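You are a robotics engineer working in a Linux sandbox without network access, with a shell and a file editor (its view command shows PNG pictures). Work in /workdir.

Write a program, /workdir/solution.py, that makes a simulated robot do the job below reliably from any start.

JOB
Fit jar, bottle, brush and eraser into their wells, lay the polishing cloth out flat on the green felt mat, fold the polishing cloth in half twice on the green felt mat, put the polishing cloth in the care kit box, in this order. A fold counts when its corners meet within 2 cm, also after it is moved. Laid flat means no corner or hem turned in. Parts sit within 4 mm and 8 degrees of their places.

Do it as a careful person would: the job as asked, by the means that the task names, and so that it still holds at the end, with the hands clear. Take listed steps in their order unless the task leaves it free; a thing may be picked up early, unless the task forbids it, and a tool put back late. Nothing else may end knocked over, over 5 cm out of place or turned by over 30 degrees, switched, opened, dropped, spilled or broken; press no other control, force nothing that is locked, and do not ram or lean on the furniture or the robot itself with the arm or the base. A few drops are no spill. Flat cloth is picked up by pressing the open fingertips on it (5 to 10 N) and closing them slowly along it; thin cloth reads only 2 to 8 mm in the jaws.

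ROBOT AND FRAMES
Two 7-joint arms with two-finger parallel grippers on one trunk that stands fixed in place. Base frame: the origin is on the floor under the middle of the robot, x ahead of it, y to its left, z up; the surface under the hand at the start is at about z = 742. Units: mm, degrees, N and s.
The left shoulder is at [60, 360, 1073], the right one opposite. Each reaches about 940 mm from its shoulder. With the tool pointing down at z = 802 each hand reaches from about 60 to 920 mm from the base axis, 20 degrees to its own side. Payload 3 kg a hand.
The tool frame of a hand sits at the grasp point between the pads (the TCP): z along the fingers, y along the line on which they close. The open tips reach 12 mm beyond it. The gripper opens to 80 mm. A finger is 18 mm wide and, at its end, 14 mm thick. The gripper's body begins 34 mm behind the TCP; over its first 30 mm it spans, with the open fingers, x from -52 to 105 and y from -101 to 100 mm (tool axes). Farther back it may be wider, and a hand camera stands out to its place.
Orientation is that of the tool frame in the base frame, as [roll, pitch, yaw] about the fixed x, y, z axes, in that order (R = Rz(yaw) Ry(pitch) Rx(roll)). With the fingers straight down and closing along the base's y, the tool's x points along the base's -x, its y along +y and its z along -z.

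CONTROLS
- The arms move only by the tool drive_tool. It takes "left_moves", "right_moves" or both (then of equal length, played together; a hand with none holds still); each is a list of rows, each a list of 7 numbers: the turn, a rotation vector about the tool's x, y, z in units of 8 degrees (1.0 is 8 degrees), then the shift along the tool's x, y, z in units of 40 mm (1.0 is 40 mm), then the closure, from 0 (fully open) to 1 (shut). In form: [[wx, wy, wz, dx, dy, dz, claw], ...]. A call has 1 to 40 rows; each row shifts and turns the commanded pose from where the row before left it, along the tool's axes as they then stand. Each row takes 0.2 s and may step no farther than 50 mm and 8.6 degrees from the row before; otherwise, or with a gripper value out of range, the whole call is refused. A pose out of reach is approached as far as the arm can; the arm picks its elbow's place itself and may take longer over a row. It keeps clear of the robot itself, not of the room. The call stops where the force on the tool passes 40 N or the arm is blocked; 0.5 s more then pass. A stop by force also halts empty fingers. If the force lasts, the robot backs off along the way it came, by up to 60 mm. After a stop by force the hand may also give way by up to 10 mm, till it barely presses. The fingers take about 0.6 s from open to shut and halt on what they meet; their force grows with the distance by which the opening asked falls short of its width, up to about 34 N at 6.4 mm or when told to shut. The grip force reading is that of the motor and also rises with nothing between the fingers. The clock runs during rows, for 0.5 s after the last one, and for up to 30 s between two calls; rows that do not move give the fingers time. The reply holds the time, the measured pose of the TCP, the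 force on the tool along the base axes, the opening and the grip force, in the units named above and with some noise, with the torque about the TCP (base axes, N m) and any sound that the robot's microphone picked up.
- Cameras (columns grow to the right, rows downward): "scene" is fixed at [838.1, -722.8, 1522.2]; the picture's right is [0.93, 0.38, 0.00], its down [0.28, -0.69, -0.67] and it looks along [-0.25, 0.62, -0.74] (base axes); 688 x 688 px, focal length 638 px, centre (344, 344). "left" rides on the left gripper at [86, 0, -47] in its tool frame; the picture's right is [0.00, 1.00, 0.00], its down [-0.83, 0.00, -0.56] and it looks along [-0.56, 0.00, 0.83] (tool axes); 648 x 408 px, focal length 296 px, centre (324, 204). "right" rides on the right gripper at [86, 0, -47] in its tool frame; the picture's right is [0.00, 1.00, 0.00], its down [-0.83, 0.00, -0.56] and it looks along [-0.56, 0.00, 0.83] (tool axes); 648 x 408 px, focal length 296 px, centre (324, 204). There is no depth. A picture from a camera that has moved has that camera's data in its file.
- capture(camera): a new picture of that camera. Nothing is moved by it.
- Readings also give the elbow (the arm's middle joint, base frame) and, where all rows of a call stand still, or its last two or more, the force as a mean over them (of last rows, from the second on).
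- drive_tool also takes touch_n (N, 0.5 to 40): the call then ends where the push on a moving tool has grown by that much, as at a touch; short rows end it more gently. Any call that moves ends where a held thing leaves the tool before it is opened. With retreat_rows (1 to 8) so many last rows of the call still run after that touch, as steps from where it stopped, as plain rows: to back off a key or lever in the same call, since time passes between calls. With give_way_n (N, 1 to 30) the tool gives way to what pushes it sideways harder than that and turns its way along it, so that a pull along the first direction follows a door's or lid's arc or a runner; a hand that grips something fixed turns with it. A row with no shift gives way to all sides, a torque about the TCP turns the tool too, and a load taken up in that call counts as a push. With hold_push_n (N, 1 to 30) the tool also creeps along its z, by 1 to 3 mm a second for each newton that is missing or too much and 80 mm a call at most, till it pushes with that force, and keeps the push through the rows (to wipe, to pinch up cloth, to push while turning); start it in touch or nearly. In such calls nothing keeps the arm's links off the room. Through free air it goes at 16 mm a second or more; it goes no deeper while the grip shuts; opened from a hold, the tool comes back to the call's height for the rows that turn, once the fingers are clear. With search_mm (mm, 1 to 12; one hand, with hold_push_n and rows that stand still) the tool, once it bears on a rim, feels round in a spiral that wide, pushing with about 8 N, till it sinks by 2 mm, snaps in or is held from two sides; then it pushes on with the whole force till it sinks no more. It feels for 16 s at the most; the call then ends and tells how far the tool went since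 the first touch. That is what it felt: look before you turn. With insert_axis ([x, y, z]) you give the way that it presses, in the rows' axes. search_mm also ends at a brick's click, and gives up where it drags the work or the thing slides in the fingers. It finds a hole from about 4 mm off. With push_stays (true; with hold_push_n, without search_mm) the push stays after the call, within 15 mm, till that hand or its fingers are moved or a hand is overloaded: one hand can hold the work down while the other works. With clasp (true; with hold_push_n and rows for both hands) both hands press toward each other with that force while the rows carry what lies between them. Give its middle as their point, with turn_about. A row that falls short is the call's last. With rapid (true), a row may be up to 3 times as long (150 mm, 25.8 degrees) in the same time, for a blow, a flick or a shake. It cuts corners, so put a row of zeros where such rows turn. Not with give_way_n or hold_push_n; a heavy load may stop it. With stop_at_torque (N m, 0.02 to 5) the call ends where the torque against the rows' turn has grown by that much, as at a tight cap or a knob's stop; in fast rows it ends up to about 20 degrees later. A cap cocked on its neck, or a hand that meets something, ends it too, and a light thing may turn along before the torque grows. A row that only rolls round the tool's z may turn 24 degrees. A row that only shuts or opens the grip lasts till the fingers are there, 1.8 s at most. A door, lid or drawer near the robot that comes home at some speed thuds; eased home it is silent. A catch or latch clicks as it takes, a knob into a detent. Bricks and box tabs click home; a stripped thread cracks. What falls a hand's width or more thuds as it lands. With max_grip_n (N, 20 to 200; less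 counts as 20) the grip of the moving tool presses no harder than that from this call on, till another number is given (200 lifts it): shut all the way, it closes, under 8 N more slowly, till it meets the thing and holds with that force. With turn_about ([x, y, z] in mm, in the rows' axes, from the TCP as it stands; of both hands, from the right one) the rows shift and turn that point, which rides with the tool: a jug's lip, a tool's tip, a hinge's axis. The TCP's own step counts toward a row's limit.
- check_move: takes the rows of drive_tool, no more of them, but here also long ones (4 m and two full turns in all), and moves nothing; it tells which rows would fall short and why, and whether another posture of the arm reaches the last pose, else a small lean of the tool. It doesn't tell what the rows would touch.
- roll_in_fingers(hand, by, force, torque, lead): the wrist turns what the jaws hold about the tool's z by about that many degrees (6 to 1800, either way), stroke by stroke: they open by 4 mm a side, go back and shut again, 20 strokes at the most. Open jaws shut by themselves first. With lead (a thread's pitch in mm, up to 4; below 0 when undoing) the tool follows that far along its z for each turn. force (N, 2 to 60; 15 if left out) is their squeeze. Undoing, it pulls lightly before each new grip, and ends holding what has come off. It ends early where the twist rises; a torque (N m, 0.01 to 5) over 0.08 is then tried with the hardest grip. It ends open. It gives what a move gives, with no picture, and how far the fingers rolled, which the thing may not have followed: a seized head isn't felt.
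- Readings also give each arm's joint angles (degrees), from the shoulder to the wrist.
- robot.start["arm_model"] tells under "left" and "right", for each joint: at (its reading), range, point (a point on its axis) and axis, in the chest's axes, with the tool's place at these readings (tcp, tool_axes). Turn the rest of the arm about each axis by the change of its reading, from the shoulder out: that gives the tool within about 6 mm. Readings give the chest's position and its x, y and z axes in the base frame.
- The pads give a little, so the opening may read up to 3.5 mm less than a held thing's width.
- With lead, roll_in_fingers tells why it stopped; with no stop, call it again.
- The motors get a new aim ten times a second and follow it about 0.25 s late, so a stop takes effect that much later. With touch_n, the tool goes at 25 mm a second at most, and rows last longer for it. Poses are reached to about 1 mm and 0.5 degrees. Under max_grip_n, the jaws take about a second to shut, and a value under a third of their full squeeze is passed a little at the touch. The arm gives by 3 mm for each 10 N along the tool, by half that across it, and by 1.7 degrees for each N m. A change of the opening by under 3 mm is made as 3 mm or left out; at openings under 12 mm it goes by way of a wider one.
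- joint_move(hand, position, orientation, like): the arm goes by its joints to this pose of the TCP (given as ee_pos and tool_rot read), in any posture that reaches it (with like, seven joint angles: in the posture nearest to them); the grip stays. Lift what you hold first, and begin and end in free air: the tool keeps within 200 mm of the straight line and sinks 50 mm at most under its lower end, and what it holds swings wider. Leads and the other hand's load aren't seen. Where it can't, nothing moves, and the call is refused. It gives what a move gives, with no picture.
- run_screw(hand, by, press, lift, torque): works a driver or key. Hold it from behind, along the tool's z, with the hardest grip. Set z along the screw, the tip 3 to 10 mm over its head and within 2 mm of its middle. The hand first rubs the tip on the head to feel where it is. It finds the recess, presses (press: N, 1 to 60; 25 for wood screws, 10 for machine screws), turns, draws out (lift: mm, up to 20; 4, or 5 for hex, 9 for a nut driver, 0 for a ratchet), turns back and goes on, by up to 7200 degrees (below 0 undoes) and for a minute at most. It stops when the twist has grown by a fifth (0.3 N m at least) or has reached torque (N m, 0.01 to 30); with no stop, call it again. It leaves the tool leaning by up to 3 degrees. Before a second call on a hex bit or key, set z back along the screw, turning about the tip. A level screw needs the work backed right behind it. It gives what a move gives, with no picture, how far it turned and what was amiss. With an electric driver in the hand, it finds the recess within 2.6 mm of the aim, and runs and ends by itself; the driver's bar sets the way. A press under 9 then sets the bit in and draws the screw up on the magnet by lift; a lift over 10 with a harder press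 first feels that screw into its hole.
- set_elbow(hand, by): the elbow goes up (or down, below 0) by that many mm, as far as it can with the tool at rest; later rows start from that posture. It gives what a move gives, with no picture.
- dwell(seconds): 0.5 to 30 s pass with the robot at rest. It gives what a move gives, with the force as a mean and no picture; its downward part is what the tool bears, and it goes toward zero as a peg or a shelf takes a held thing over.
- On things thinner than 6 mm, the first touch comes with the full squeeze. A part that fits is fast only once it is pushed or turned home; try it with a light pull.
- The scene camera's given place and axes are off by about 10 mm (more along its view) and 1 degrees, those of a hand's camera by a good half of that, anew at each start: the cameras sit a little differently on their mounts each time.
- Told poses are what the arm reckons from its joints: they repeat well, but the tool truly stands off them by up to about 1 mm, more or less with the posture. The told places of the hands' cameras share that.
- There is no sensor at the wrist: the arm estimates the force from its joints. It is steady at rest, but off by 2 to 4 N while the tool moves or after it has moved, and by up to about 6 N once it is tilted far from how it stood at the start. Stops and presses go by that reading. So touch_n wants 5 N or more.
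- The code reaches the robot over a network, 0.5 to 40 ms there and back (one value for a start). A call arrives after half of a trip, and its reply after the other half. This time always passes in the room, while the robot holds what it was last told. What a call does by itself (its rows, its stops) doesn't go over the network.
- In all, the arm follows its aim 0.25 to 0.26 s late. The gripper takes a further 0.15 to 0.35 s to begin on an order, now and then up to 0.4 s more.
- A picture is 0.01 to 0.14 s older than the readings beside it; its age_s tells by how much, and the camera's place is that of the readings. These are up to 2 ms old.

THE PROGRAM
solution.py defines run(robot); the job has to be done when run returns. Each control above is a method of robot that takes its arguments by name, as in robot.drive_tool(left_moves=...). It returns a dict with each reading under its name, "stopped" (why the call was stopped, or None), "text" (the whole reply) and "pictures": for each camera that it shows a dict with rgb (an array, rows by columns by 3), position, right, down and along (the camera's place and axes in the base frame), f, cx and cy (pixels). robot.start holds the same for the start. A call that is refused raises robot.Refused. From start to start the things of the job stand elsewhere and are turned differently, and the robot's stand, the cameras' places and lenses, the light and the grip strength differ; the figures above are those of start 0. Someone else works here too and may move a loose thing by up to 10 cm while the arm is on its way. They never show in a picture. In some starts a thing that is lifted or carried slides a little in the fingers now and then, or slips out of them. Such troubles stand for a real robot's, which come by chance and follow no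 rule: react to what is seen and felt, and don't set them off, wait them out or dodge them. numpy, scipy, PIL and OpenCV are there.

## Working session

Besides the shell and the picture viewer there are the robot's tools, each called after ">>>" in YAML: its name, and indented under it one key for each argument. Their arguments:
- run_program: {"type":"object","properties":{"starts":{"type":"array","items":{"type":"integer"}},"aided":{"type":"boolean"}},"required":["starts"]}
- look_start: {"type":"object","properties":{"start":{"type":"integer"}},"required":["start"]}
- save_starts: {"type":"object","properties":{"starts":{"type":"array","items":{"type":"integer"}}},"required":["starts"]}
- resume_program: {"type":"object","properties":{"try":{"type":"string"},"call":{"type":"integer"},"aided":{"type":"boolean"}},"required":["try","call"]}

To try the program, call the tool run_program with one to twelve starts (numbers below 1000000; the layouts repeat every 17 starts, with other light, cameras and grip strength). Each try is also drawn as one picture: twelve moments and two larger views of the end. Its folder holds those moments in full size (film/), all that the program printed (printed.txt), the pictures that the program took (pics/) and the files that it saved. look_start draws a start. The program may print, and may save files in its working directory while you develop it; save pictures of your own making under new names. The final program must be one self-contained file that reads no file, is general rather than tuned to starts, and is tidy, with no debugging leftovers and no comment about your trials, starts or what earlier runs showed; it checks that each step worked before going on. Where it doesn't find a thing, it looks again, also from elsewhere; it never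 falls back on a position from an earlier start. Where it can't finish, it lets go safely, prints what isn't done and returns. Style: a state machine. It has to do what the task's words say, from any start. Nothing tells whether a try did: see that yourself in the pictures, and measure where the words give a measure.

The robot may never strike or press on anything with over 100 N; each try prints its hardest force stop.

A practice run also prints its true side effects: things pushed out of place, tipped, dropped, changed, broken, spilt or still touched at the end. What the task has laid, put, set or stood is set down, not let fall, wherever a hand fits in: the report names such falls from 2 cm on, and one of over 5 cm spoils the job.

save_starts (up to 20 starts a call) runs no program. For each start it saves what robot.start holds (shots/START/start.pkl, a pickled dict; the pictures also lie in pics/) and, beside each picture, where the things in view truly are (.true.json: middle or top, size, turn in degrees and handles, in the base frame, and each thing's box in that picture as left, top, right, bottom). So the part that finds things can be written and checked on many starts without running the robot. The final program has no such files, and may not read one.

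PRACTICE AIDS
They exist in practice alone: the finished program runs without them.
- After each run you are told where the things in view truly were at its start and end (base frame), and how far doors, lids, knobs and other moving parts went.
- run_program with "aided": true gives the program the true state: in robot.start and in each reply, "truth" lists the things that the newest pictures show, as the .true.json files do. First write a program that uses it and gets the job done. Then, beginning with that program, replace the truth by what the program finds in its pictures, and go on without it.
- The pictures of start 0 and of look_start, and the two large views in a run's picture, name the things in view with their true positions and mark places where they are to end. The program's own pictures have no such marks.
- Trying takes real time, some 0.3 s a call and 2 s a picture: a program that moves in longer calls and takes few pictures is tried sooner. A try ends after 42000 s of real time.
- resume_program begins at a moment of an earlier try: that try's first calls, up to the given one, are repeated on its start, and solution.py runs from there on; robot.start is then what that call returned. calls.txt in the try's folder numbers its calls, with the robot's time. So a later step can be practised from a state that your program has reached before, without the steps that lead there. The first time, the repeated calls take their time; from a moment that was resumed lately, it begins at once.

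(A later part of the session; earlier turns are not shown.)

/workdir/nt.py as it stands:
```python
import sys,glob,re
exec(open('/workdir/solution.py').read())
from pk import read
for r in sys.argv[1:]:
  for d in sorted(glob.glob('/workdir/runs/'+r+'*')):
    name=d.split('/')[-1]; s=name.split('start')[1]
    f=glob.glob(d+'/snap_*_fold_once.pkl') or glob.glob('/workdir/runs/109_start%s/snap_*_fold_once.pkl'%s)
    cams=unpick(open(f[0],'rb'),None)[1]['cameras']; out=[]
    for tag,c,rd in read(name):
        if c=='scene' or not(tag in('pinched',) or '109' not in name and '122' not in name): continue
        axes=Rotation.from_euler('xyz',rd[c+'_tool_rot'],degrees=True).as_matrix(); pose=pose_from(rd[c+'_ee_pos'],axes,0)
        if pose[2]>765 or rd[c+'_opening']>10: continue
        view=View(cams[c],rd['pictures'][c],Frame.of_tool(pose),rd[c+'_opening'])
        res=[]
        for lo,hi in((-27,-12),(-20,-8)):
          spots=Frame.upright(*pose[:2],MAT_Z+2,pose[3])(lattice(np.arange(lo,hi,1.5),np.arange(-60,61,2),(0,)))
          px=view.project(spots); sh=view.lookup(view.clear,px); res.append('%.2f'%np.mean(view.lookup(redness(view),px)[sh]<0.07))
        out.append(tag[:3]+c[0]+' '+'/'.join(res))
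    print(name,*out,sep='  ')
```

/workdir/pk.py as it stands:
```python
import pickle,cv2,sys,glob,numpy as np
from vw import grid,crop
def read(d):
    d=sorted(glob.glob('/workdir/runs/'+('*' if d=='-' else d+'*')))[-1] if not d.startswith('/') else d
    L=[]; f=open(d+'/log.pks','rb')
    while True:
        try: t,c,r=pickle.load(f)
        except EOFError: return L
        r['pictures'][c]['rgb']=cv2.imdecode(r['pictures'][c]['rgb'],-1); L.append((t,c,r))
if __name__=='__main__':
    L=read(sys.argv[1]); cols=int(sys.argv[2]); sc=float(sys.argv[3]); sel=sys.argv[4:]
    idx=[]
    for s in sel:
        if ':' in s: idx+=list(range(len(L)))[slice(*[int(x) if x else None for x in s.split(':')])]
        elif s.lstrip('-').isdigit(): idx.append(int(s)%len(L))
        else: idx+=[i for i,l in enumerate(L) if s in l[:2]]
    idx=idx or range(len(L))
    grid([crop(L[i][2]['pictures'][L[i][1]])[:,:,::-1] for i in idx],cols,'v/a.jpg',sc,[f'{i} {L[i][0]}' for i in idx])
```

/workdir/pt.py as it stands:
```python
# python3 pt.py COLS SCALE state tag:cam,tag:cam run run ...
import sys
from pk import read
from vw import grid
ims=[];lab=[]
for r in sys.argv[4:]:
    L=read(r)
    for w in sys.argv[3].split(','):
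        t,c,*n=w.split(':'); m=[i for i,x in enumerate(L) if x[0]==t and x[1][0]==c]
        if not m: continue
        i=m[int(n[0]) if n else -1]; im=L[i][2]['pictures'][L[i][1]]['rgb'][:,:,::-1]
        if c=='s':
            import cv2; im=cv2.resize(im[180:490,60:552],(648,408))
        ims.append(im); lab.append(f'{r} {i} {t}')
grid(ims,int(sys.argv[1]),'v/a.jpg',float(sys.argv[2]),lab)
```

```bash
cd /workdir && cat runs/152_start417/trace.txt | cut -c1-170 | head -120
```

```text
== fold_once
#1 t=220.0 real 0 n=1   | l [655.6, 84.1, 1029.2] [-179.9, -20.1, 167.3] F[1.6, -0.2, -0.1] o80.0 g0 | r [428.9, -439.0, 999.6] [179.9, -0.2, 179.7] F[0.5, -0.1, -0.1] o8
#2 t=222.9 real 1 n=12   | l [672.2, 213.0, 890.2] [-179.8, -0.2, 86.8] F[-0.2, 1.3, -2.8] o57.0 g0 | r [654.6, -97.5, 890.7] [180.0, 0.1, -92.7] F[-0.9, 0.6, 0.3] o57.0 
#3 pic 0 left fold_once
     truth shoe cream jar [758, -354, 771]
     truth sole wash bottle [758, -412, 796]
     truth polish brush [773, -479, 768]
     truth suede eraser [735, -478, 766]
     truth polishing cloth [[524, 249, 744], [507, -48, 743], [811, -58, 743], [825, 246, 743]] 1.0 749.0
     truth green felt mat [710, -115, 742]
     truth care kit box [616, -420, 746]
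     truth harbour style block [642, 445, 754]
     truth sale header [780, 460, 781]
     truth header rack [780, 460, 750]
     truth meadow style block [704, 530, 754]
     truth care kit box [655, -420, 755]
#4 pic 1 right fold_once
     truth care kit box [616, -420, 746]
     truth care kit box [655, -420, 755]
#5 t=224.8 real 1 n=6   | l [672.3, 212.5, 786.5] [-179.8, -0.3, 86.9] F[-0.3, 0.0, -1.8] o57.0 g0 | r [660.0, -18.5, 787.8] [-179.9, 0.1, -92.8] F[0.4, -0.1, 0.4] o57.0 
#6 t=225.7 real 1 n=2   | l [672.3, 212.7, 759.8] [-179.8, -0.3, 86.9] F[0.2, -0.3, -1.6] o57.0 g0 | r [659.3, -17.7, 760.7] [-179.9, 0.2, -92.8] F[0.2, 0.6, 0.8] o57.0 g
#7 t=227.0 real 2 n=4   | l [672.8, 212.4, 755.7] [-180.0, -0.3, 86.9] F[-1.1, -0.9, 6.5] o57.0 g0 | r [659.5, -17.8, 755.9] [-179.9, 0.2, -92.8] F[-1.2, 0.4, 5.5] o57.3 
#8 t=230.9 real 8 n=7 {'max_grip_n': 200}  | l [673.0, 212.5, 755.8] [179.8, 0.1, 86.7] F[0.5, -0.6, 6.8] o20.8 g0 | r [659.7, -17.4, 756.0] [-179.7, 0.3, -92.9] F[-1.5, 
#9 t=232.0 real 2 n=3   | l [672.4, 212.7, 758.0] [180.0, 0.1, 86.7] F[0.0, 0.6, -2.0] o20.5 g0 | r [659.5, -17.9, 758.7] [-179.8, 0.2, -92.9] F[-0.3, 0.0, 0.3] o20.8 g0
#10 t=234.6 real 4 n=1 {'max_grip_n': 20}  | l [672.4, 212.7, 758.1] [180.0, 0.1, 86.7] F[-0.2, 0.6, -1.9] o2.6 g23 | r [659.5, -17.9, 758.7] [-179.7, 0.2, -92.9] F[-0.2,
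#11 pic 2 right fold_once
     truth polishing cloth [[544, 253, 744], [524, -50, 743], [793, -58, 743], [799, 249, 743]] 0.89 764.0
     truth care kit box [616, -420, 746]
     truth care kit box [655, -420, 755]
#12 t=235.7 real 2 n=1   | l [672.4, 212.7, 758.1] [180.0, 0.1, 86.7] F[-0.1, 0.6, -1.9] o22.4 g0 | r [659.5, -17.9, 758.6] [-179.7, 0.2, -92.9] F[-0.3, -0.1, 0.1] o22.4 
#13 t=236.4 real 2 n=1   | l [672.3, 213.1, 759.0] [180.0, 0.1, 86.7] F[0.2, 0.4, -1.4] o22.4 g0 | r [659.6, -18.0, 760.7] [-179.7, 0.2, -92.9] F[0.2, 0.8, -0.7] o22.4 g0
#14 t=237.8 real 2 n=4   | l [673.0, 212.6, 755.7] [179.9, 0.1, 86.8] F[-2.2, 1.7, 5.7] o22.4 g0 | r [660.0, -17.6, 755.9] [-179.7, 0.2, -92.9] F[-1.7, -0.1, 5.9] o22.4 g
#15 t=240.4 real 5 n=7 {'max_grip_n': 200}  | l [673.3, 212.5, 755.9] [180.0, 0.0, 86.7] F[0.7, 0.0, 1.0] o57.0 g0 | r [660.3, -17.5, 756.1] [-179.8, 0.2, -92.9] F[0.6, 0
#16 t=241.7 real 1 n=3   | l [672.4, 212.8, 797.4] [179.9, 0.0, 86.8] F[1.6, -0.4, -2.1] o57.0 g0 | r [658.6, -18.1, 797.4] [-179.8, 0.2, -92.9] F[0.3, 1.3, 0.2] o57.0 g0
#17 t=242.8 real 1 n=3   | l [672.6, 212.7, 888.5] [-179.9, 0.0, 86.8] F[-0.2, 0.4, -3.2] o57.0 g0 | r [654.9, -98.4, 890.0] [-179.8, 0.3, -92.9] F[1.5, 0.5, -0.3] o57.0 
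== smooth_cloth
#18 t=243.6 real 0 n=1   | l [672.2, 213.0, 889.9] [180.0, 0.0, 86.7] F[-1.1, 0.6, -1.8] o57.0 g0
#19 t=246.7 real 1 n=13   | l [429.5, 418.8, 1000.7] [180.0, -0.3, -179.8] F[0.0, -1.0, -1.6] o79.7 g0
#20 t=247.4 real 0 n=1   | r [655.2, -98.2, 890.8] [-179.8, 0.2, -92.9] F[0.6, 0.0, 0.1] o57.0 g0
#21 t=248.8 real 1 n=4   | r [738.3, -39.5, 889.3] [179.6, -0.1, -90.8] F[-1.6, 0.9, 0.1] o80.0 g0
#22 pic 3 right smooth_cloth
     truth polishing cloth [[528, 250, 744], [510, -47, 743], [804, -56, 743], [802, 250, 743]] 0.96 760.0
     truth care kit box [616, -420, 746]
     truth care kit box [655, -420, 755]
#23 t=249.9 real 1 n=2   | r [737.9, -39.8, 801.8] [179.7, -0.1, -90.8] F[-1.3, 0.7, -0.7] o80.0 g0
#24 t=251.8 real 1 n=3   | r [737.4, -39.9, 759.3] [179.7, -0.1, -90.8] F[-0.1, 0.9, 0.3] o80.0 g0
#25 t=253.1 real 2 n=4   | r [738.5, -39.1, 756.1] [-180.0, 0.0, -90.9] F[-2.4, -1.5, 8.8] o80.0 g0
#26 t=255.0 real 3 n=7   | r [734.7, -210.2, 756.1] [-180.0, 0.1, -90.2] F[-1.0, 3.8, 6.8] o80.0 g0
#27 t=256.7 real 2 n=2   | r [734.0, -212.6, 801.7] [179.9, -0.1, -90.2] F[0.6, 1.5, 0.3] o80.0 g0
== study_cloth
#28 t=258.0 real 1 n=4   | r [734.0, -211.4, 890.6] [179.9, -0.1, -90.2] F[-0.5, 1.8, 0.2] o80.0 g0
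#29 t=260.7 real 1 n=11   | r [651.3, -36.6, 1029.3] [-180.0, -20.2, -165.2] F[0.1, 1.1, 0.2] o80.0 g0
#30 pic 4 right study_cloth
     truth polishing cloth [[556, 105, 744], [495, -191, 743], [801, -227, 743], [814, 81, 743]] 0.97 762.0
     truth care kit box [616, -420, 746]
   > cloth share 0.971 yaw -5.5 [670. -69.] [[557, 105], [497, -191], [801, -227], [816, 79]] [302, 306, 306, 260, 412, 418] TRUE ([302, 308, 308, 259, 413, 419], (0.97, 
== smooth_cloth
#31 t=261.6 real 0 n=1   | r [652.2, -35.8, 1029.5] [-180.0, -20.2, -165.1] F[-0.3, 0.6, -0.2] o80.0 g0
#32 t=264.4 real 1 n=11   | r [612.3, 77.4, 890.1] [-179.8, 18.0, -99.5] F[0.1, 0.3, 0.8] o80.0 g0
#33 pic 5 right smooth_cloth
     truth number one cube [580, 440, 754]
     truth dune style block [580, 530, 754]
     truth number zero cube [642, 530, 754]
#34 t=265.5 real 1 n=2   | r [613.0, 77.2, 802.8] [-179.9, 18.0, -99.6] F[0.8, -0.5, 0.6] o80.0 g0
#35 t=266.6 real 1 n=3   | r [613.6, 78.1, 761.7] [-179.8, 18.1, -99.6] F[-0.2, 0.9, 1.2] o80.0 g0
#36 t=267.9 real 2 n=4   | r [613.8, 78.0, 758.0] [-180.0, 18.1, -99.6] F[-2.5, -1.5, 10.2] o80.0 g0
#37 t=269.9 real 3 n=7   | r [610.3, 249.3, 758.3] [-179.8, 18.1, -90.0] F[-0.8, -2.3, 6.7] o80.0 g0
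#38 t=270.8 real 1 n=2   | r [609.2, 249.4, 802.3] [-179.7, 18.1, -89.9] F[-0.3, 0.0, 0.1] o80.0 g0
== study_cloth
#39 t=272.1 real 1 n=4   | r [608.9, 249.6, 890.1] [-179.6, 18.1, -89.9] F[-0.1, 0.6, -0.9] o80.0 g0
#40 t=276.2 real 2 n=18   | r [428.2, -438.7, 1000.5] [179.9, 0.0, 179.9] F[-0.1, 1.6, 0.0] o80.0 g0
#41 t=276.9 real 0 n=1   | l [429.6, 419.0, 1000.7] [180.0, -0.4, 180.0] F[-0.1, 0.4, 0.3] o79.7 g0
#42 t=279.6 real 1 n=11   | l [652.5, 62.2, 1031.0] [180.0, -19.7, 166.5] F[1.1, -0.8, -0.8] o79.7 g0
#43 pic 6 left study_cloth
     truth polishing cloth [[550, 270, 744], [514, -25, 743], [787, -71, 743], [851, 230, 743]] 0.97 762.0
     truth care kit box [655, -420, 755]
#44 t=280.5 real 0 n=1   | l [652.5, 62.9, 1031.4] [180.0, -19.6, 166.5] F[-0.7, -0.2, -2.0] o79.7 g0
#45 t=282.2 real 1 n=6   | l [708.5, 173.9, 1029.4] [-180.0, -10.3, 131.4] F[1.0, -0.9, -0.6] o79.7 g0
#46 pic 7 left study_cloth
     truth care kit box [616, -420, 746]
     truth care kit box [655, -420, 755]
   > cloth share 0.985 yaw -9.7 [681. 105.] [[550, 271], [515, -26], [786, -71], [851, 230]] [299, 275, 308, 304, 416, 422] TRUE ([297, 277, 308, 304, 415, 423], (0.97, 7
== centre_cloth
#47 t=283.2 real 0 n=1   | l [708.5, 173.5, 1029.6] [180.0, -10.3, 131.5] F[1.2, -1.0, -0.4] o79.7 g0
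#48 t=285.1 real 1 n=7   | l [556.9, 126.0, 890.1] [-180.0, 0.3, 170.3] F[1.8, -0.9, -0.3] o79.7 g0
#49 pic 8 left centre_cloth
     truth care kit box [616, -420, 746]
     truth care kit box [655, -420, 755]
#50 t=286.1 real 0 n=2   | l [557.0, 126.3, 802.1] [-179.9, 0.2, 170.2] F[-0.5, 0.2, 0.1] o79.7 g0
#51 t=287.2 real 1 n=3   | l [557.5, 125.7, 760.4] [-179.9, 0.2, 170.2] F[0.6, -0.1, -1.2] o79.7 g0
#52 t=288.5 real 2 n=4   | l [558.0, 125.6, 756.2] [-180.0, 0.2, 170.2] F[-1.1, 0.4, 4.4] o79.7 g0
#53 t=289.6 real 2 n=2   | l [540.3, 99.9, 756.0] [-180.0, 0.3, 179.9] F[3.3, 2.0, 2.1] o79.7 g0
#54 t=290.6 real 1 n=2   | l [539.7, 99.6, 803.6] [-179.9, 0.2, 180.0] F[0.2, -0.9, -1.4] o79.7 g0
== study_cloth
#55 t=291.9 real 1 n=4   | l [539.7, 100.3, 890.3] [-179.9, 0.2, 180.0] F[-0.5, -2.6, -2.6] o79.7 g0
#56 t=293.6 real 1 n=6   | l [653.0, 77.9, 1029.1] [180.0, -20.1, 166.9] F[0.1, -0.8, -1.2] o79.7 g0
#57 pic 9 left study_cloth
     truth polishing cloth [[516, 243, 744], [522, -56, 743], [795, -66, 743], [823, 242, 743]] 0.96 761.0
     truth care kit box [616, -420, 746]
     truth care kit box [655, -420, 755]
   > cloth share 0.986 yaw -1.0 [669.  96.] [[516, 244], [521, -54], [795, -66], [824, 241]] [298, 274, 308, 308, 417, 423] TRUE ([299, 273, 309, 307, 416, 424], (0.96, 7
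== fold_once
#58 t=294.5 real 0 n=1   | l [652.9, 77.5, 1029.4] [180.0, -20.1, 167.0] F[-0.2, 0.5, -2.0] o79.7 g0 | r [428.8, -439.2, 1001.4] [180.0, 0.0, 179.9] F[0.4, -0.1, -0.6] o8
#59 t=297.5 real 1 n=12   | l [669.1, 207.2, 889.9] [-180.0, 0.1, 87.7] F[-1.2, -1.1, -2.5] o57.0 g0 | r [655.5, -105.0, 889.3] [179.9, 0.0, -92.4] F[0.7, 0.5, -0.5] o57.
#60 pic 10 left fold_once
     truth care kit box [616, -420, 746]
     truth care kit box [655, -420, 755]
#61 pic 11 right fold_once
     truth care kit box [616, -420, 746]
     truth care kit box [655, -420, 755]
#62 t=299.4 real 1 n=6   | l [668.7, 207.2, 787.3] [-180.0, 0.1, 87.8] F[2.2, -1.3, 0.4] o57.0 g0 | r [658.5, -25.1, 786.1] [179.9, 0.0, -92.5] F[0.1, -0.1, -0.9] o57.0 g
#63 t=300.3 real 1 n=2   | l [668.6, 206.7, 759.5] [-180.0, 0.1, 87.7] F[2.4, -1.0, 1.3] o57.0 g0 | r [659.0, -25.5, 757.7] [179.9, 0.0, -92.5] F[-0.3, 0.4, 0.1] o57.0 g0
#64 t=301.6 real 2 n=4   | l [668.7, 207.0, 755.6] [-180.0, 0.0, 87.8] F[-0.2, 1.3, 5.3] o57.0 g1 | r [659.4, -24.9, 755.8] [180.0, 0.0, -92.5] F[-2.7, -1.1, 10.1] o57.0 
#65 t=305.7 real 9 n=7 {'max_grip_n': 200}  | l [669.8, 207.5, 755.7] [179.9, 0.2, 87.6] F[-0.6, -0.7, 4.6] o21.1 g1 | r [659.5, -24.5, 755.8] [-179.9, 0.0, -92.4] F[-0.3
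#66 t=306.9 real 3 n=3   | l [669.1, 207.8, 757.7] [-179.9, 0.3, 87.5] F[0.9, -1.1, -2.9] o21.1 g0 | r [658.4, -25.1, 756.5] [180.0, 0.0, -92.4] F[0.8, 1.2, 0.6] o20.8 g0
#67 t=309.3 real 8 n=1 {'max_grip_n': 20}  | l [669.1, 207.8, 757.8] [-179.9, 0.3, 87.6] F[0.8, -1.0, -2.9] o2.2 g23 | r [658.4, -25.1, 756.7] [180.0, 0.0, -92.4] F[0.9, 
#68 pic 12 right fold_once
     truth polishing cloth [[539, 249, 744], [547, -58, 743], [771, -67, 743], [802, 240, 743]] 0.84 780.0
     truth care kit box [616, -420, 746]
     truth care kit box [655, -420, 755]
```

```bash
cd /workdir && python3 nt.py 153_ ; python3 pt.py 4 0.7 pinched:l,pinched:r,fold_once:r,place_strip:l:0,place_strip:r:0,place_strip:l:1,place_strip:r:1,fold_twice:l:1,fold_twice:l:3 153_start320; grep -E "^==|> cloth|@" runs/153_start320/trace.txt | cut -c1-260 | head -50
```

```text
== fold_once
   @ pinched [[542, 241, 744], [563, -62, 743], [761, -77, 743], [803, 229, 743]] 771.0 o [2.4, 2.4] [669, 209, 758]
== place_strip
   > cloth share 0.507 yaw -2.3 [592.  90.] [[523, 245], [514, -61], [638, -73], [674, 233]] [306, 125, 308, 151, 338, 335] TRUE ([282, 35, 308, 15, 316, 275], (0.49, 774.0))
== press_crease
== place_strip
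   > cloth share 0.520 yaw -2.1 [588.  91.] [[516, 243], [511, -64], [638, -71], [671, 234]] [307, 127, 307, 155, 337, 338] TRUE ([282, 33, 307, 12, 314, 276], (0.51, 776.0))
== fold_twice
== smooth_strip
   > cloth share 0.497 yaw 0.0 [588.  91.] [[512, 235], [536, -74], [653, -50], [665, 231]] [310, 119, 281, 153, 318, 331] TRUE ([280, 12, 268, 11, 275, 273], (0.48, 774.0))
   > cloth share 0.509 yaw -0.2 [592.  52.] [[517, 202], [518, -97], [654, -93], [670, 195]] [299, 136, 288, 153, 325, 329] TRUE ([284, 11, 270, 12, 278, 275], (0.51, 768.0))
== place_strip
   > cloth share 0.527 yaw -1.2 [592. 107.] [[516, 263], [514, -45], [663, -34], [669, 255]] [308, 149, 289, 153, 331, 338] TRUE ([309, 19, 287, 11, 295, 302], (0.52, 761.0))
== fold_twice
== smooth_strip
   > cloth share 0.504 yaw -1.6 [591. 108.] [[517, 256], [514, -35], [665, -33], [671, 247]] [291, 151, 280, 154, 325, 323] TRUE ([272, 20, 264, 11, 272, 265], (0.48, 770.0))
   > cloth share 0.518 yaw 3.4 [586.  54.] [[498, 198], [523, -106], [666, -86], [650, 207]] [305, 144, 293, 152, 330, 338] TRUE ([286, 23, 274, 11, 281, 279], (0.5, 763.0))
== place_strip
   > cloth share 0.522 yaw 0.0 [591. 109.] [[512, 261], [520, -50], [667, -36], [664, 258]] [311, 148, 294, 152, 335, 340] TRUE ([291, 24, 277, 11, 284, 285], (0.51, 763.0))
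== fold_twice
== smooth_strip
   > cloth share 0.506 yaw 0.0 [590. 106.] [[510, 252], [514, -34], [661, -34], [664, 251]] [286, 147, 285, 154, 323, 322] TRUE ([302, 27, 271, 11, 279, 294], (0.49, 775.0))
   > cloth share 0.513 yaw -0.8 [591.  52.] [[513, 202], [508, -91], [659, -82], [666, 197]] [293, 151, 279, 153, 319, 328] TRUE ([305, 40, 261, 11, 268, 298], (0.5, 766.0))
== place_strip
   > cloth share 0.517 yaw 1.0 [591. 111.] [[510, 261], [517, -42], [665, -21], [663, 260]] [303, 149, 281, 153, 322, 335] TRUE ([307, 40, 262, 11, 270, 299], (0.51, 764.0))
== fold_twice
== smooth_strip
   > cloth share 0.506 yaw 1.3 [591. 106.] [[508, 252], [527, -45], [672, -35], [653, 259]] [298, 145, 295, 145, 331, 329] TRUE ([282, 27, 275, 11, 283, 274], (0.49, 765.0))
   > cloth share 0.516 yaw -1.8 [596.  53.] [[524, 208], [517, -94], [667, -93], [668, 204]] [302, 150, 297, 144, 333, 334] TRUE ([286, 32, 271, 12, 280, 278], (0.5, 760.0))
== place_strip
   > cloth share 0.517 yaw 0.0 [591. 110.] [[513, 262], [520, -45], [669, -31], [658, 265]] [307, 150, 296, 145, 332, 339] TRUE ([287, 31, 281, 12, 290, 279], (0.51, 761.0))
== fold_twice
== smooth_strip
   > cloth share 0.494 yaw -0.6 [591. 109.] [[516, 255], [515, -36], [657, -34], [669, 247]] [291, 142, 281, 153, 322, 322] TRUE ([281, 33, 263, 12, 271, 273], (0.48, 771.0))
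   > cloth share 0.509 yaw -3.1 [595.  49.] [[528, 203], [515, -101], [651, -98], [673, 194]] [304, 136, 293, 145, 325, 335] TRUE ([287, 36, 266, 11, 275, 279], (0.49, 767.0))
== place_strip
   > cloth share 0.507 yaw -0.3 [592. 114.] [[516, 265], [520, -38], [657, -30], [661, 264]] [303, 137, 294, 145, 327, 333] TRUE ([287, 35, 267, 11, 275, 280], (0.5, 768.0))
== fold_twice
== smooth_strip
   > cloth share 0.492 yaw -1.4 [592. 112.] [[519, 259], [517, -33], [660, -23], [672, 248]] [292, 143, 271, 153, 315, 321] TRUE ([283, 45, 254, 9, 261, 277], (0.47, 776.0))
   > cloth share 0.502 yaw -1.6 [594.  49.] [[523, 200], [521, -102], [658, -88], [667, 195]] [302, 138, 283, 144, 318, 331] TRUE ([287, 44, 257, 10, 265, 280], (0.49, 768.0))
== place_strip
   > cloth share 0.505 yaw 0.5 [592. 115.] [[513, 263], [526, -41], [663, -22], [658, 265]] [304, 138, 287, 145, 322, 333] TRUE ([289, 43, 262, 11, 270, 282], (0.49, 768.0))
== fold_twice
   @ Dlift [[660, 257, 743], [621, 4, 771], [666, 20, 789], [665, 251, 745]] 810.0 o [2.9] [534, 9, 791]
   @ over [[659, 257, 743], [620, 209, 754], [665, 228, 764], [664, 251, 746]] 784.0 o [2.9] [532, 217, 765]
   @ risen [[659, 257, 743], [615, 209, 763], [664, 237, 753], [664, 252, 744]] 780.0 o [7.0] [532, 192, 801]
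   @ after [[659, 265, 743], [629, 261, 761], [664, 272, 760], [664, 259, 744]] 775.0 o [60.5] [532, 220, 803]
== place_packet
   > cloth share 0.278 yaw 0.0 [591. 208.] [[526, 288], [515, 134], [673, 128], [667, 279]] [154, 158, 151, 141, 217, 210] TRUE ([35, 37, 21, 8, 19, 39], (0.27, 775.0))Traceback (most recent call last):
  File "/workdir/nt.py", line 2, in <module>
    exec(open('/workdir/solution.py').read())
    ~~~~^^^^^^^^^^^^^^^^^^^^^^^^^^^^^^^^^^^^^
  File "<string>", line 2044, in <module>
ValueError: invalid literal for int() with base 10: ''
```

View /workdir/v/a.jpg

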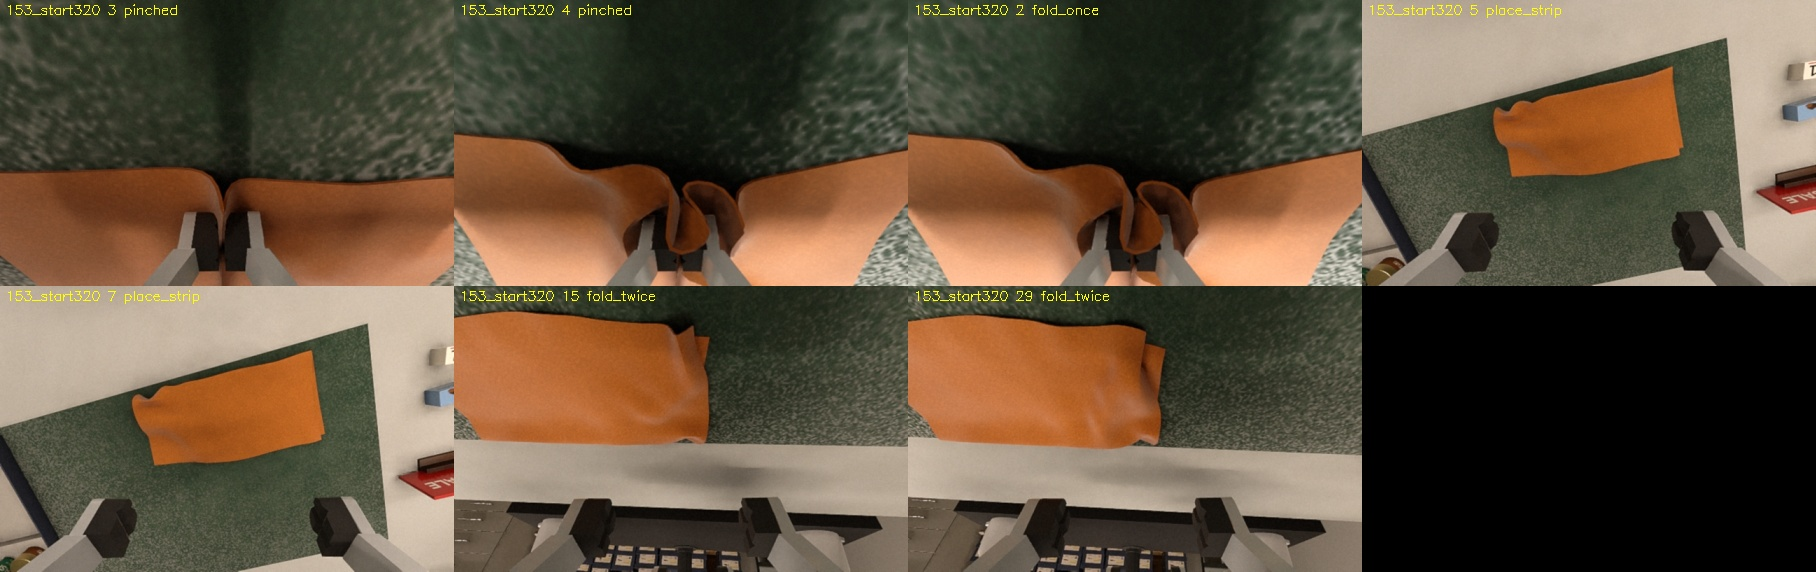

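```bash
cd /workdir && cat m_fabric.py; for r in 109_start320 151_start417; do grep -E "^==|> cloth|@" runs/$r/trace.txt | cut -c1-260 | grep -B8 -A1 "== fold_once"; done; sed -n 1,40p runs/153_start320/trace.txt | cut -c1-300
```

```text
# ---------------------------------------------------------------------------
# The looks of the cloth
# ---------------------------------------------------------------------------

CLOTH_SIDE = 302.0


def redness(view):
    red, green, blue = cv2.split(view.colours)
    return np.minimum(red - green, 3 * (green - blue)) / (red + green + 0.05)


class Silhouette:
    """The cloth from above: the largest patch of ground that is orange in every view that shows it."""

    def __init__(self, views, centre, level=MAT_Z + 2):
        origin = np.round(centre[:2]) - (400, 560)
        ground = lattice(origin[0] + np.arange(800), origin[1] + np.arange(1120), (level,)).reshape(1120, 800, 3)
        seen, bare = np.zeros((2, *ground.shape[:2]), bool)
        for view in views:
            pixels = view.project(ground).astype(np.float32)
            shown = view.lookup(view.clear, pixels)
            seen |= shown
            bare |= shown & (cv2.remap(redness(view), pixels, None, cv2.INTER_LINEAR) < 0.07)
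        mask = cv2.morphologyEx((seen & ~bare).astype(np.uint8), cv2.MORPH_OPEN, np.ones((3, 3)))
        contours = cv2.findContours(mask, cv2.RETR_EXTERNAL, cv2.CHAIN_APPROX_NONE)[0]
        contour = max(contours, key=cv2.contourArea, default=np.zeros((1, 1, 2), np.int32))
        inside = cv2.fillPoly(np.zeros_like(mask), [contour], 1)
        self.level = level
        self.rim = contour[:, 0] + origin
        self.points = ground[inside > 0][:, :2]
        self.centre = self.points.mean(axis=0)
        self.share = len(self.points) / CLOTH_SIDE ** 2
        hidden = ndimage.binary_dilation(~seen, iterations=3)[contour[:, 0, 1], contour[:, 0, 0]]
        self.cut = self.rim[hidden]

    @property
    def found(self):
        return self.share > 0.08

    @property
    def whole(self):
        return self.found and len(self.cut) < 15

    @property
    def yaw(self):
        """The turn of the smallest rectangle round it, between -45 and 45 degrees."""
        return wrap(cv2.minAreaRect(self.rim.astype(np.float32))[2], 90)

    def extent(self, direction):
        return np.ptp(self.rim @ heading(direction))

    def edge(self, direction, aside=0.0, length=110.0):
        """The middle and the outward bearing of a stretch of the rim that faces in direction."""
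        out, left = heading(direction), heading(direction + 90)
        local = (self.rim - self.centre) @ np.c_[left, out] - (aside, 0)
        stations = np.arange(-length / 2, length / 2 + 1, 5)
        depths = [local[np.abs(local[:, 0] - station) < 2, 1].max(initial=-np.inf) for station in stations]
        met = np.isfinite(depths)
        slope, depth = np.polyfit(stations[met], np.array(depths)[met], 1)
        return self.centre + left * aside + out * depth, direction - math.degrees(math.atan(slope))

    def corners(self, yaw):
        """Its outermost points: near left, near right, far right and far left."""
        return np.array([self.rim[np.argmax(self.rim @ heading(yaw + turn))] for turn in (135, 225, 315, 45)])

    def square_tip(self, direction):
        """The corner of the rectangle round it that faces in direction."""
        return sum(out * (self.rim @ out).max() for out in (heading(direction - 45), heading(direction + 45)))

    def behind_corner(self, direction, depth):
        """The point that far behind the corner that faces in direction, and the cloth's width a little behind that."""
        out, side = heading(direction), heading(direction + 90)
        level = (self.rim @ out).max() - depth
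        across = self.rim[np.abs(self.rim @ out - level + 9) < 1.5] @ side
        return out * level + side * (across.max() + across.min()) / 2, np.ptp(across)

    def worst_corner(self):
        """Of the points where its edges would meet, the one farthest off the rim: how far, the point, its bearing."""
        found = []
        for direction in self.yaw + np.arange(0, 360, 90):
            (first, facing), (second, turned_facing) = self.edge(direction, 80, 60), self.edge(direction + 90, -80, 60)
            normals = np.array([heading(facing), heading(turned_facing)])
            point = np.linalg.lstsq(normals, np.sum(normals * (first, second), axis=1), rcond=None)[0]
            found.append((np.linalg.norm(self.rim - point, axis=1).min(), point, direction + 45))
        return max(found, key=lambda corner: corner[0])

    @property
    def spread(self):
        return self.share > 0.985

    @property
    def flat(self):
        return self.spread and self.worst_corner()[0] < 7

    def folded(self, times):
        """Whether it has the outline of a cloth folded in half so many times."""
        short, long = sorted(self.extent(self.yaw + turn) for turn in (0, 90))
        if times == 1:
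            return 0.47 < self.share < 0.59 and short < 172 and 285 < long < 328
        return 0.22 < self.share < 0.34 and long < 190

    def stayed(self, view, slack):
        """Whether a later picture still shows cloth all over it, but for slack along the rim."""
        points = self.points[::23]
        points = points[[cv2.pointPolygonTest(self.rim.astype(np.float32), point.tolist(), True) > slack for point in points]]
        pixels = view.project(np.insert(points, 2, self.level, axis=1))
        shown = view.lookup(view.clear, pixels)
        return np.sum(view.lookup(redness(view), pixels)[shown] < 0.07) < 8 + 0.01 * shown.sum()
== study_cloth  (after call 135)
   > cloth share 0.748 yaw -9.9 [ 670. -144.] [[556, -7], [501, -246], [816, -246], [844, -58]] [245, 315, 190, 292, 353, 391] TRUE ([204, 286, 177, 291, 314, 374], (0.73, 766.0))
== smooth_cloth  (after call 138)
== study_cloth  (after call 148)
   > cloth share 1.015 yaw -7.7 [681.  92.] [[549, 254], [510, -44], [809, -70], [844, 235]] [301, 300, 307, 296, 415, 435] TRUE ([299, 300, 307, 294, 414, 434], (1.0, 758.0))
== centre_cloth  (after call 154)
== study_cloth  (after call 162)
   > cloth share 1.017 yaw 0.0 [668.  91.] [[520, 242], [508, -55], [810, -59], [820, 245]] [297, 302, 304, 300, 418, 433] TRUE ([297, 302, 306, 301, 419, 434], (0.99, 753.0))
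== fold_once  (after call 165)
== place_strip  (after call 180)
== study_cloth  (after call 127)
   > cloth share 0.743 yaw -13.0 [ 668. -152.] [[560, -9], [497, -247], [806, -261], [845, -74]] [246, 309, 191, 292, 352, 389] TRUE ([204, 285, 178, 291, 316, 372], (0.72, 765.0))
== smooth_cloth  (after call 132)
== study_cloth  (after call 142)
   > cloth share 1.012 yaw -4.8 [687.  94.] [[553, 255], [515, -40], [815, -69], [850, 235]] [297, 301, 306, 298, 417, 433] TRUE ([297, 301, 306, 297, 416, 433], (0.99, 750.0))
== centre_cloth  (after call 148)
== study_cloth  (after call 156)
   > cloth share 1.021 yaw -0.9 [670.  96.] [[523, 249], [507, -48], [810, -59], [826, 246]] [297, 303, 305, 303, 421, 434] TRUE ([297, 304, 304, 301, 420, 433], (1.0, 749.0))
== fold_once  (after call 159)
   @ pinched [[545, 253, 744], [531, -50, 743], [757, -72, 743], [807, 232, 743]] 762.0 o [2.6, 2.6] [672, 213, 758]
== fold_once
#1 t=213.4 real 1 n=1   | l [653.2, 79.4, 1029.1] [-179.9, -20.2, 167.4] F[-2.5, 2.0, -2.7] o79.9 g0 | r [428.9, -438.7, 998.9] [179.8, -0.1, 179.8] F[-0.3, 3.0, -1.3] o79.7 g0
#2 t=216.5 real 2 n=13   | l [669.1, 209.8, 890.4] [179.9, -0.1, 87.7] F[-1.6, -0.1, -1.4] o57.1 g0 | r [657.9, -102.1, 890.2] [-179.8, -0.2, -92.0] F[-0.7, 0.5, 0.2] o58.8 g0
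#3 pic 0 left fold_once
     truth shoe cream jar [758, -354, 771]
     truth sole wash bottle [758, -412, 796]
     truth polish brush [774, -478, 768]
     truth suede eraser [735, -478, 766]
     truth polishing cloth [[520, 242, 744], [508, -55, 743], [810, -61, 743], [821, 245, 743]] 0.99 753.0
     truth green felt mat [710, -115, 742]
     truth care kit box [616, -420, 746]
     truth number one cube [580, 440, 754]
     truth care kit box [655, -420, 755]
#4 pic 1 right fold_once
     truth care kit box [616, -420, 746]
     truth care kit box [655, -420, 755]
#5 t=218.4 real 1 n=6   | l [669.5, 209.6, 787.2] [179.9, -0.2, 87.7] F[0.3, 1.0, -2.8] o57.1 g0 | r [661.1, -22.7, 787.0] [-179.8, -0.2, -92.1] F[0.6, 1.1, 0.9] o58.8 g0
#6 t=219.3 real 1 n=2   | l [669.5, 209.9, 759.5] [179.9, -0.2, 87.7] F[-1.0, -0.1, -1.1] o57.1 g0 | r [661.2, -23.0, 759.2] [-179.8, -0.2, -92.2] F[-0.8, 0.3, 0.9] o58.8 g0
#7 t=221.2 real 4 n=4   | l [669.8, 209.5, 755.7] [179.9, -0.2, 87.7] F[-2.4, 1.1, 4.9] o57.1 g0 | r [661.5, -22.4, 755.8] [-179.9, -0.2, -92.2] F[-1.7, -0.7, 8.1] o56.2 g1
#8 t=224.3 real 7 n=7 {'max_grip_n': 200}  | l [670.0, 209.0, 755.7] [179.9, 0.1, 87.6] F[-1.5, -0.2, 2.7] o20.6 g0 | r [661.3, -21.9, 755.8] [-179.8, -0.2, -92.3] F[-0.3, 0.3, 7.6] o21.1 g1
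#9 t=225.4 real 3 n=3   | l [669.4, 209.5, 757.8] [-179.9, 0.1, 87.6] F[-1.8, 0.9, -2.6] o20.4 g0 | r [660.5, -22.6, 758.1] [-179.8, -0.2, -92.3] F[2.1, 1.1, -0.4] o20.9 g0
#10 t=227.7 real 7 n=1 {'max_grip_n': 20}  | l [669.4, 209.2, 758.0] [-179.9, 0.1, 87.6] F[-1.8, 0.6, -2.5] o2.4 g21 | r [660.9, -22.7, 758.3] [-179.8, -0.1, -92.3] F[1.8, 0.7, 1.9] o2.4 g22
#11 pic 2 right fold_once
     truth polishing cloth [[542, 241, 744], [563, -62, 743], [761, -77, 743], [803, 229, 743]] 0.8 771.0
     truth care kit box [616, -420, 746]
     truth care kit box [655, -420, 755]
#12 pic 3 left pinched
     truth polishing cloth [[542, 241, 744], [563, -62, 743], [761, -77, 743], [803, 229, 743]] 0.8 771.0
     truth care kit box [616, -420, 746]
     truth care kit box [655, -420, 755]
#13 pic 4 right pinched
     truth care kit box [616, -420, 746]
     truth care kit box [655, -420, 755]
   @ pinched [[542, 241, 744], [563, -62, 743], [761, -77, 743], [803, 229, 743]] 771.0 o [2.4, 2.4] [669, 209, 758]
#14 t=230.3 real 7 n=10   | l [719.4, 207.2, 900.8] [-179.9, 0.1, 87.6] F[-0.9, -0.3, -1.3] o2.4 g21 | r [710.7, -24.4, 899.7] [-179.8, -0.2, -92.3] F[0.2, 1.0, 1.6] o2.4 g22
#15 t=235.0 real 13 n=17   | l [539.6, 214.2, 764.0] [-180.0, 0.1, 87.6] F[-0.2, 0.1, 1.2] o2.4 g21 | r [531.7, -18.3, 764.6] [-179.9, 0.3, -92.1] F[-0.7, 1.2, 2.7] o2.9 g21
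#16 t=236.2 real 3 n=1   | l [539.6, 214.2, 764.0] [-180.0, 0.1, 87.6] F[-0.5, 1.1, 0.4] o23.5 g0 | r [531.4, -17.9, 762.8] [179.9, 0.0, -92.1] F[-1.1, 1.7, 0.1] o23.8 g0
#17 t=237.3 real 2 n=3   | l [539.6, 214.7, 808.4] [-180.0, 0.1, 87.6] F[1.6, 0.9, -2.1] o23.5 g0 | r [531.2, -17.9, 807.8] [179.9, 0.0, -92.1] F[0.8, 0.4, 0.3] o23.8 g0
#18 t=238.4 real 1 n=3   | l [539.8, 214.1, 890.4] [-179.9, 0.1, 87.6] F[-0.6, -0.1, -1.8] o23.5 g0 | r [527.9, -97.6, 889.5] [180.0, 0.1, -92.1] F[0.7, 0.4, 0.0] o23.8 g0
== place_strip
```

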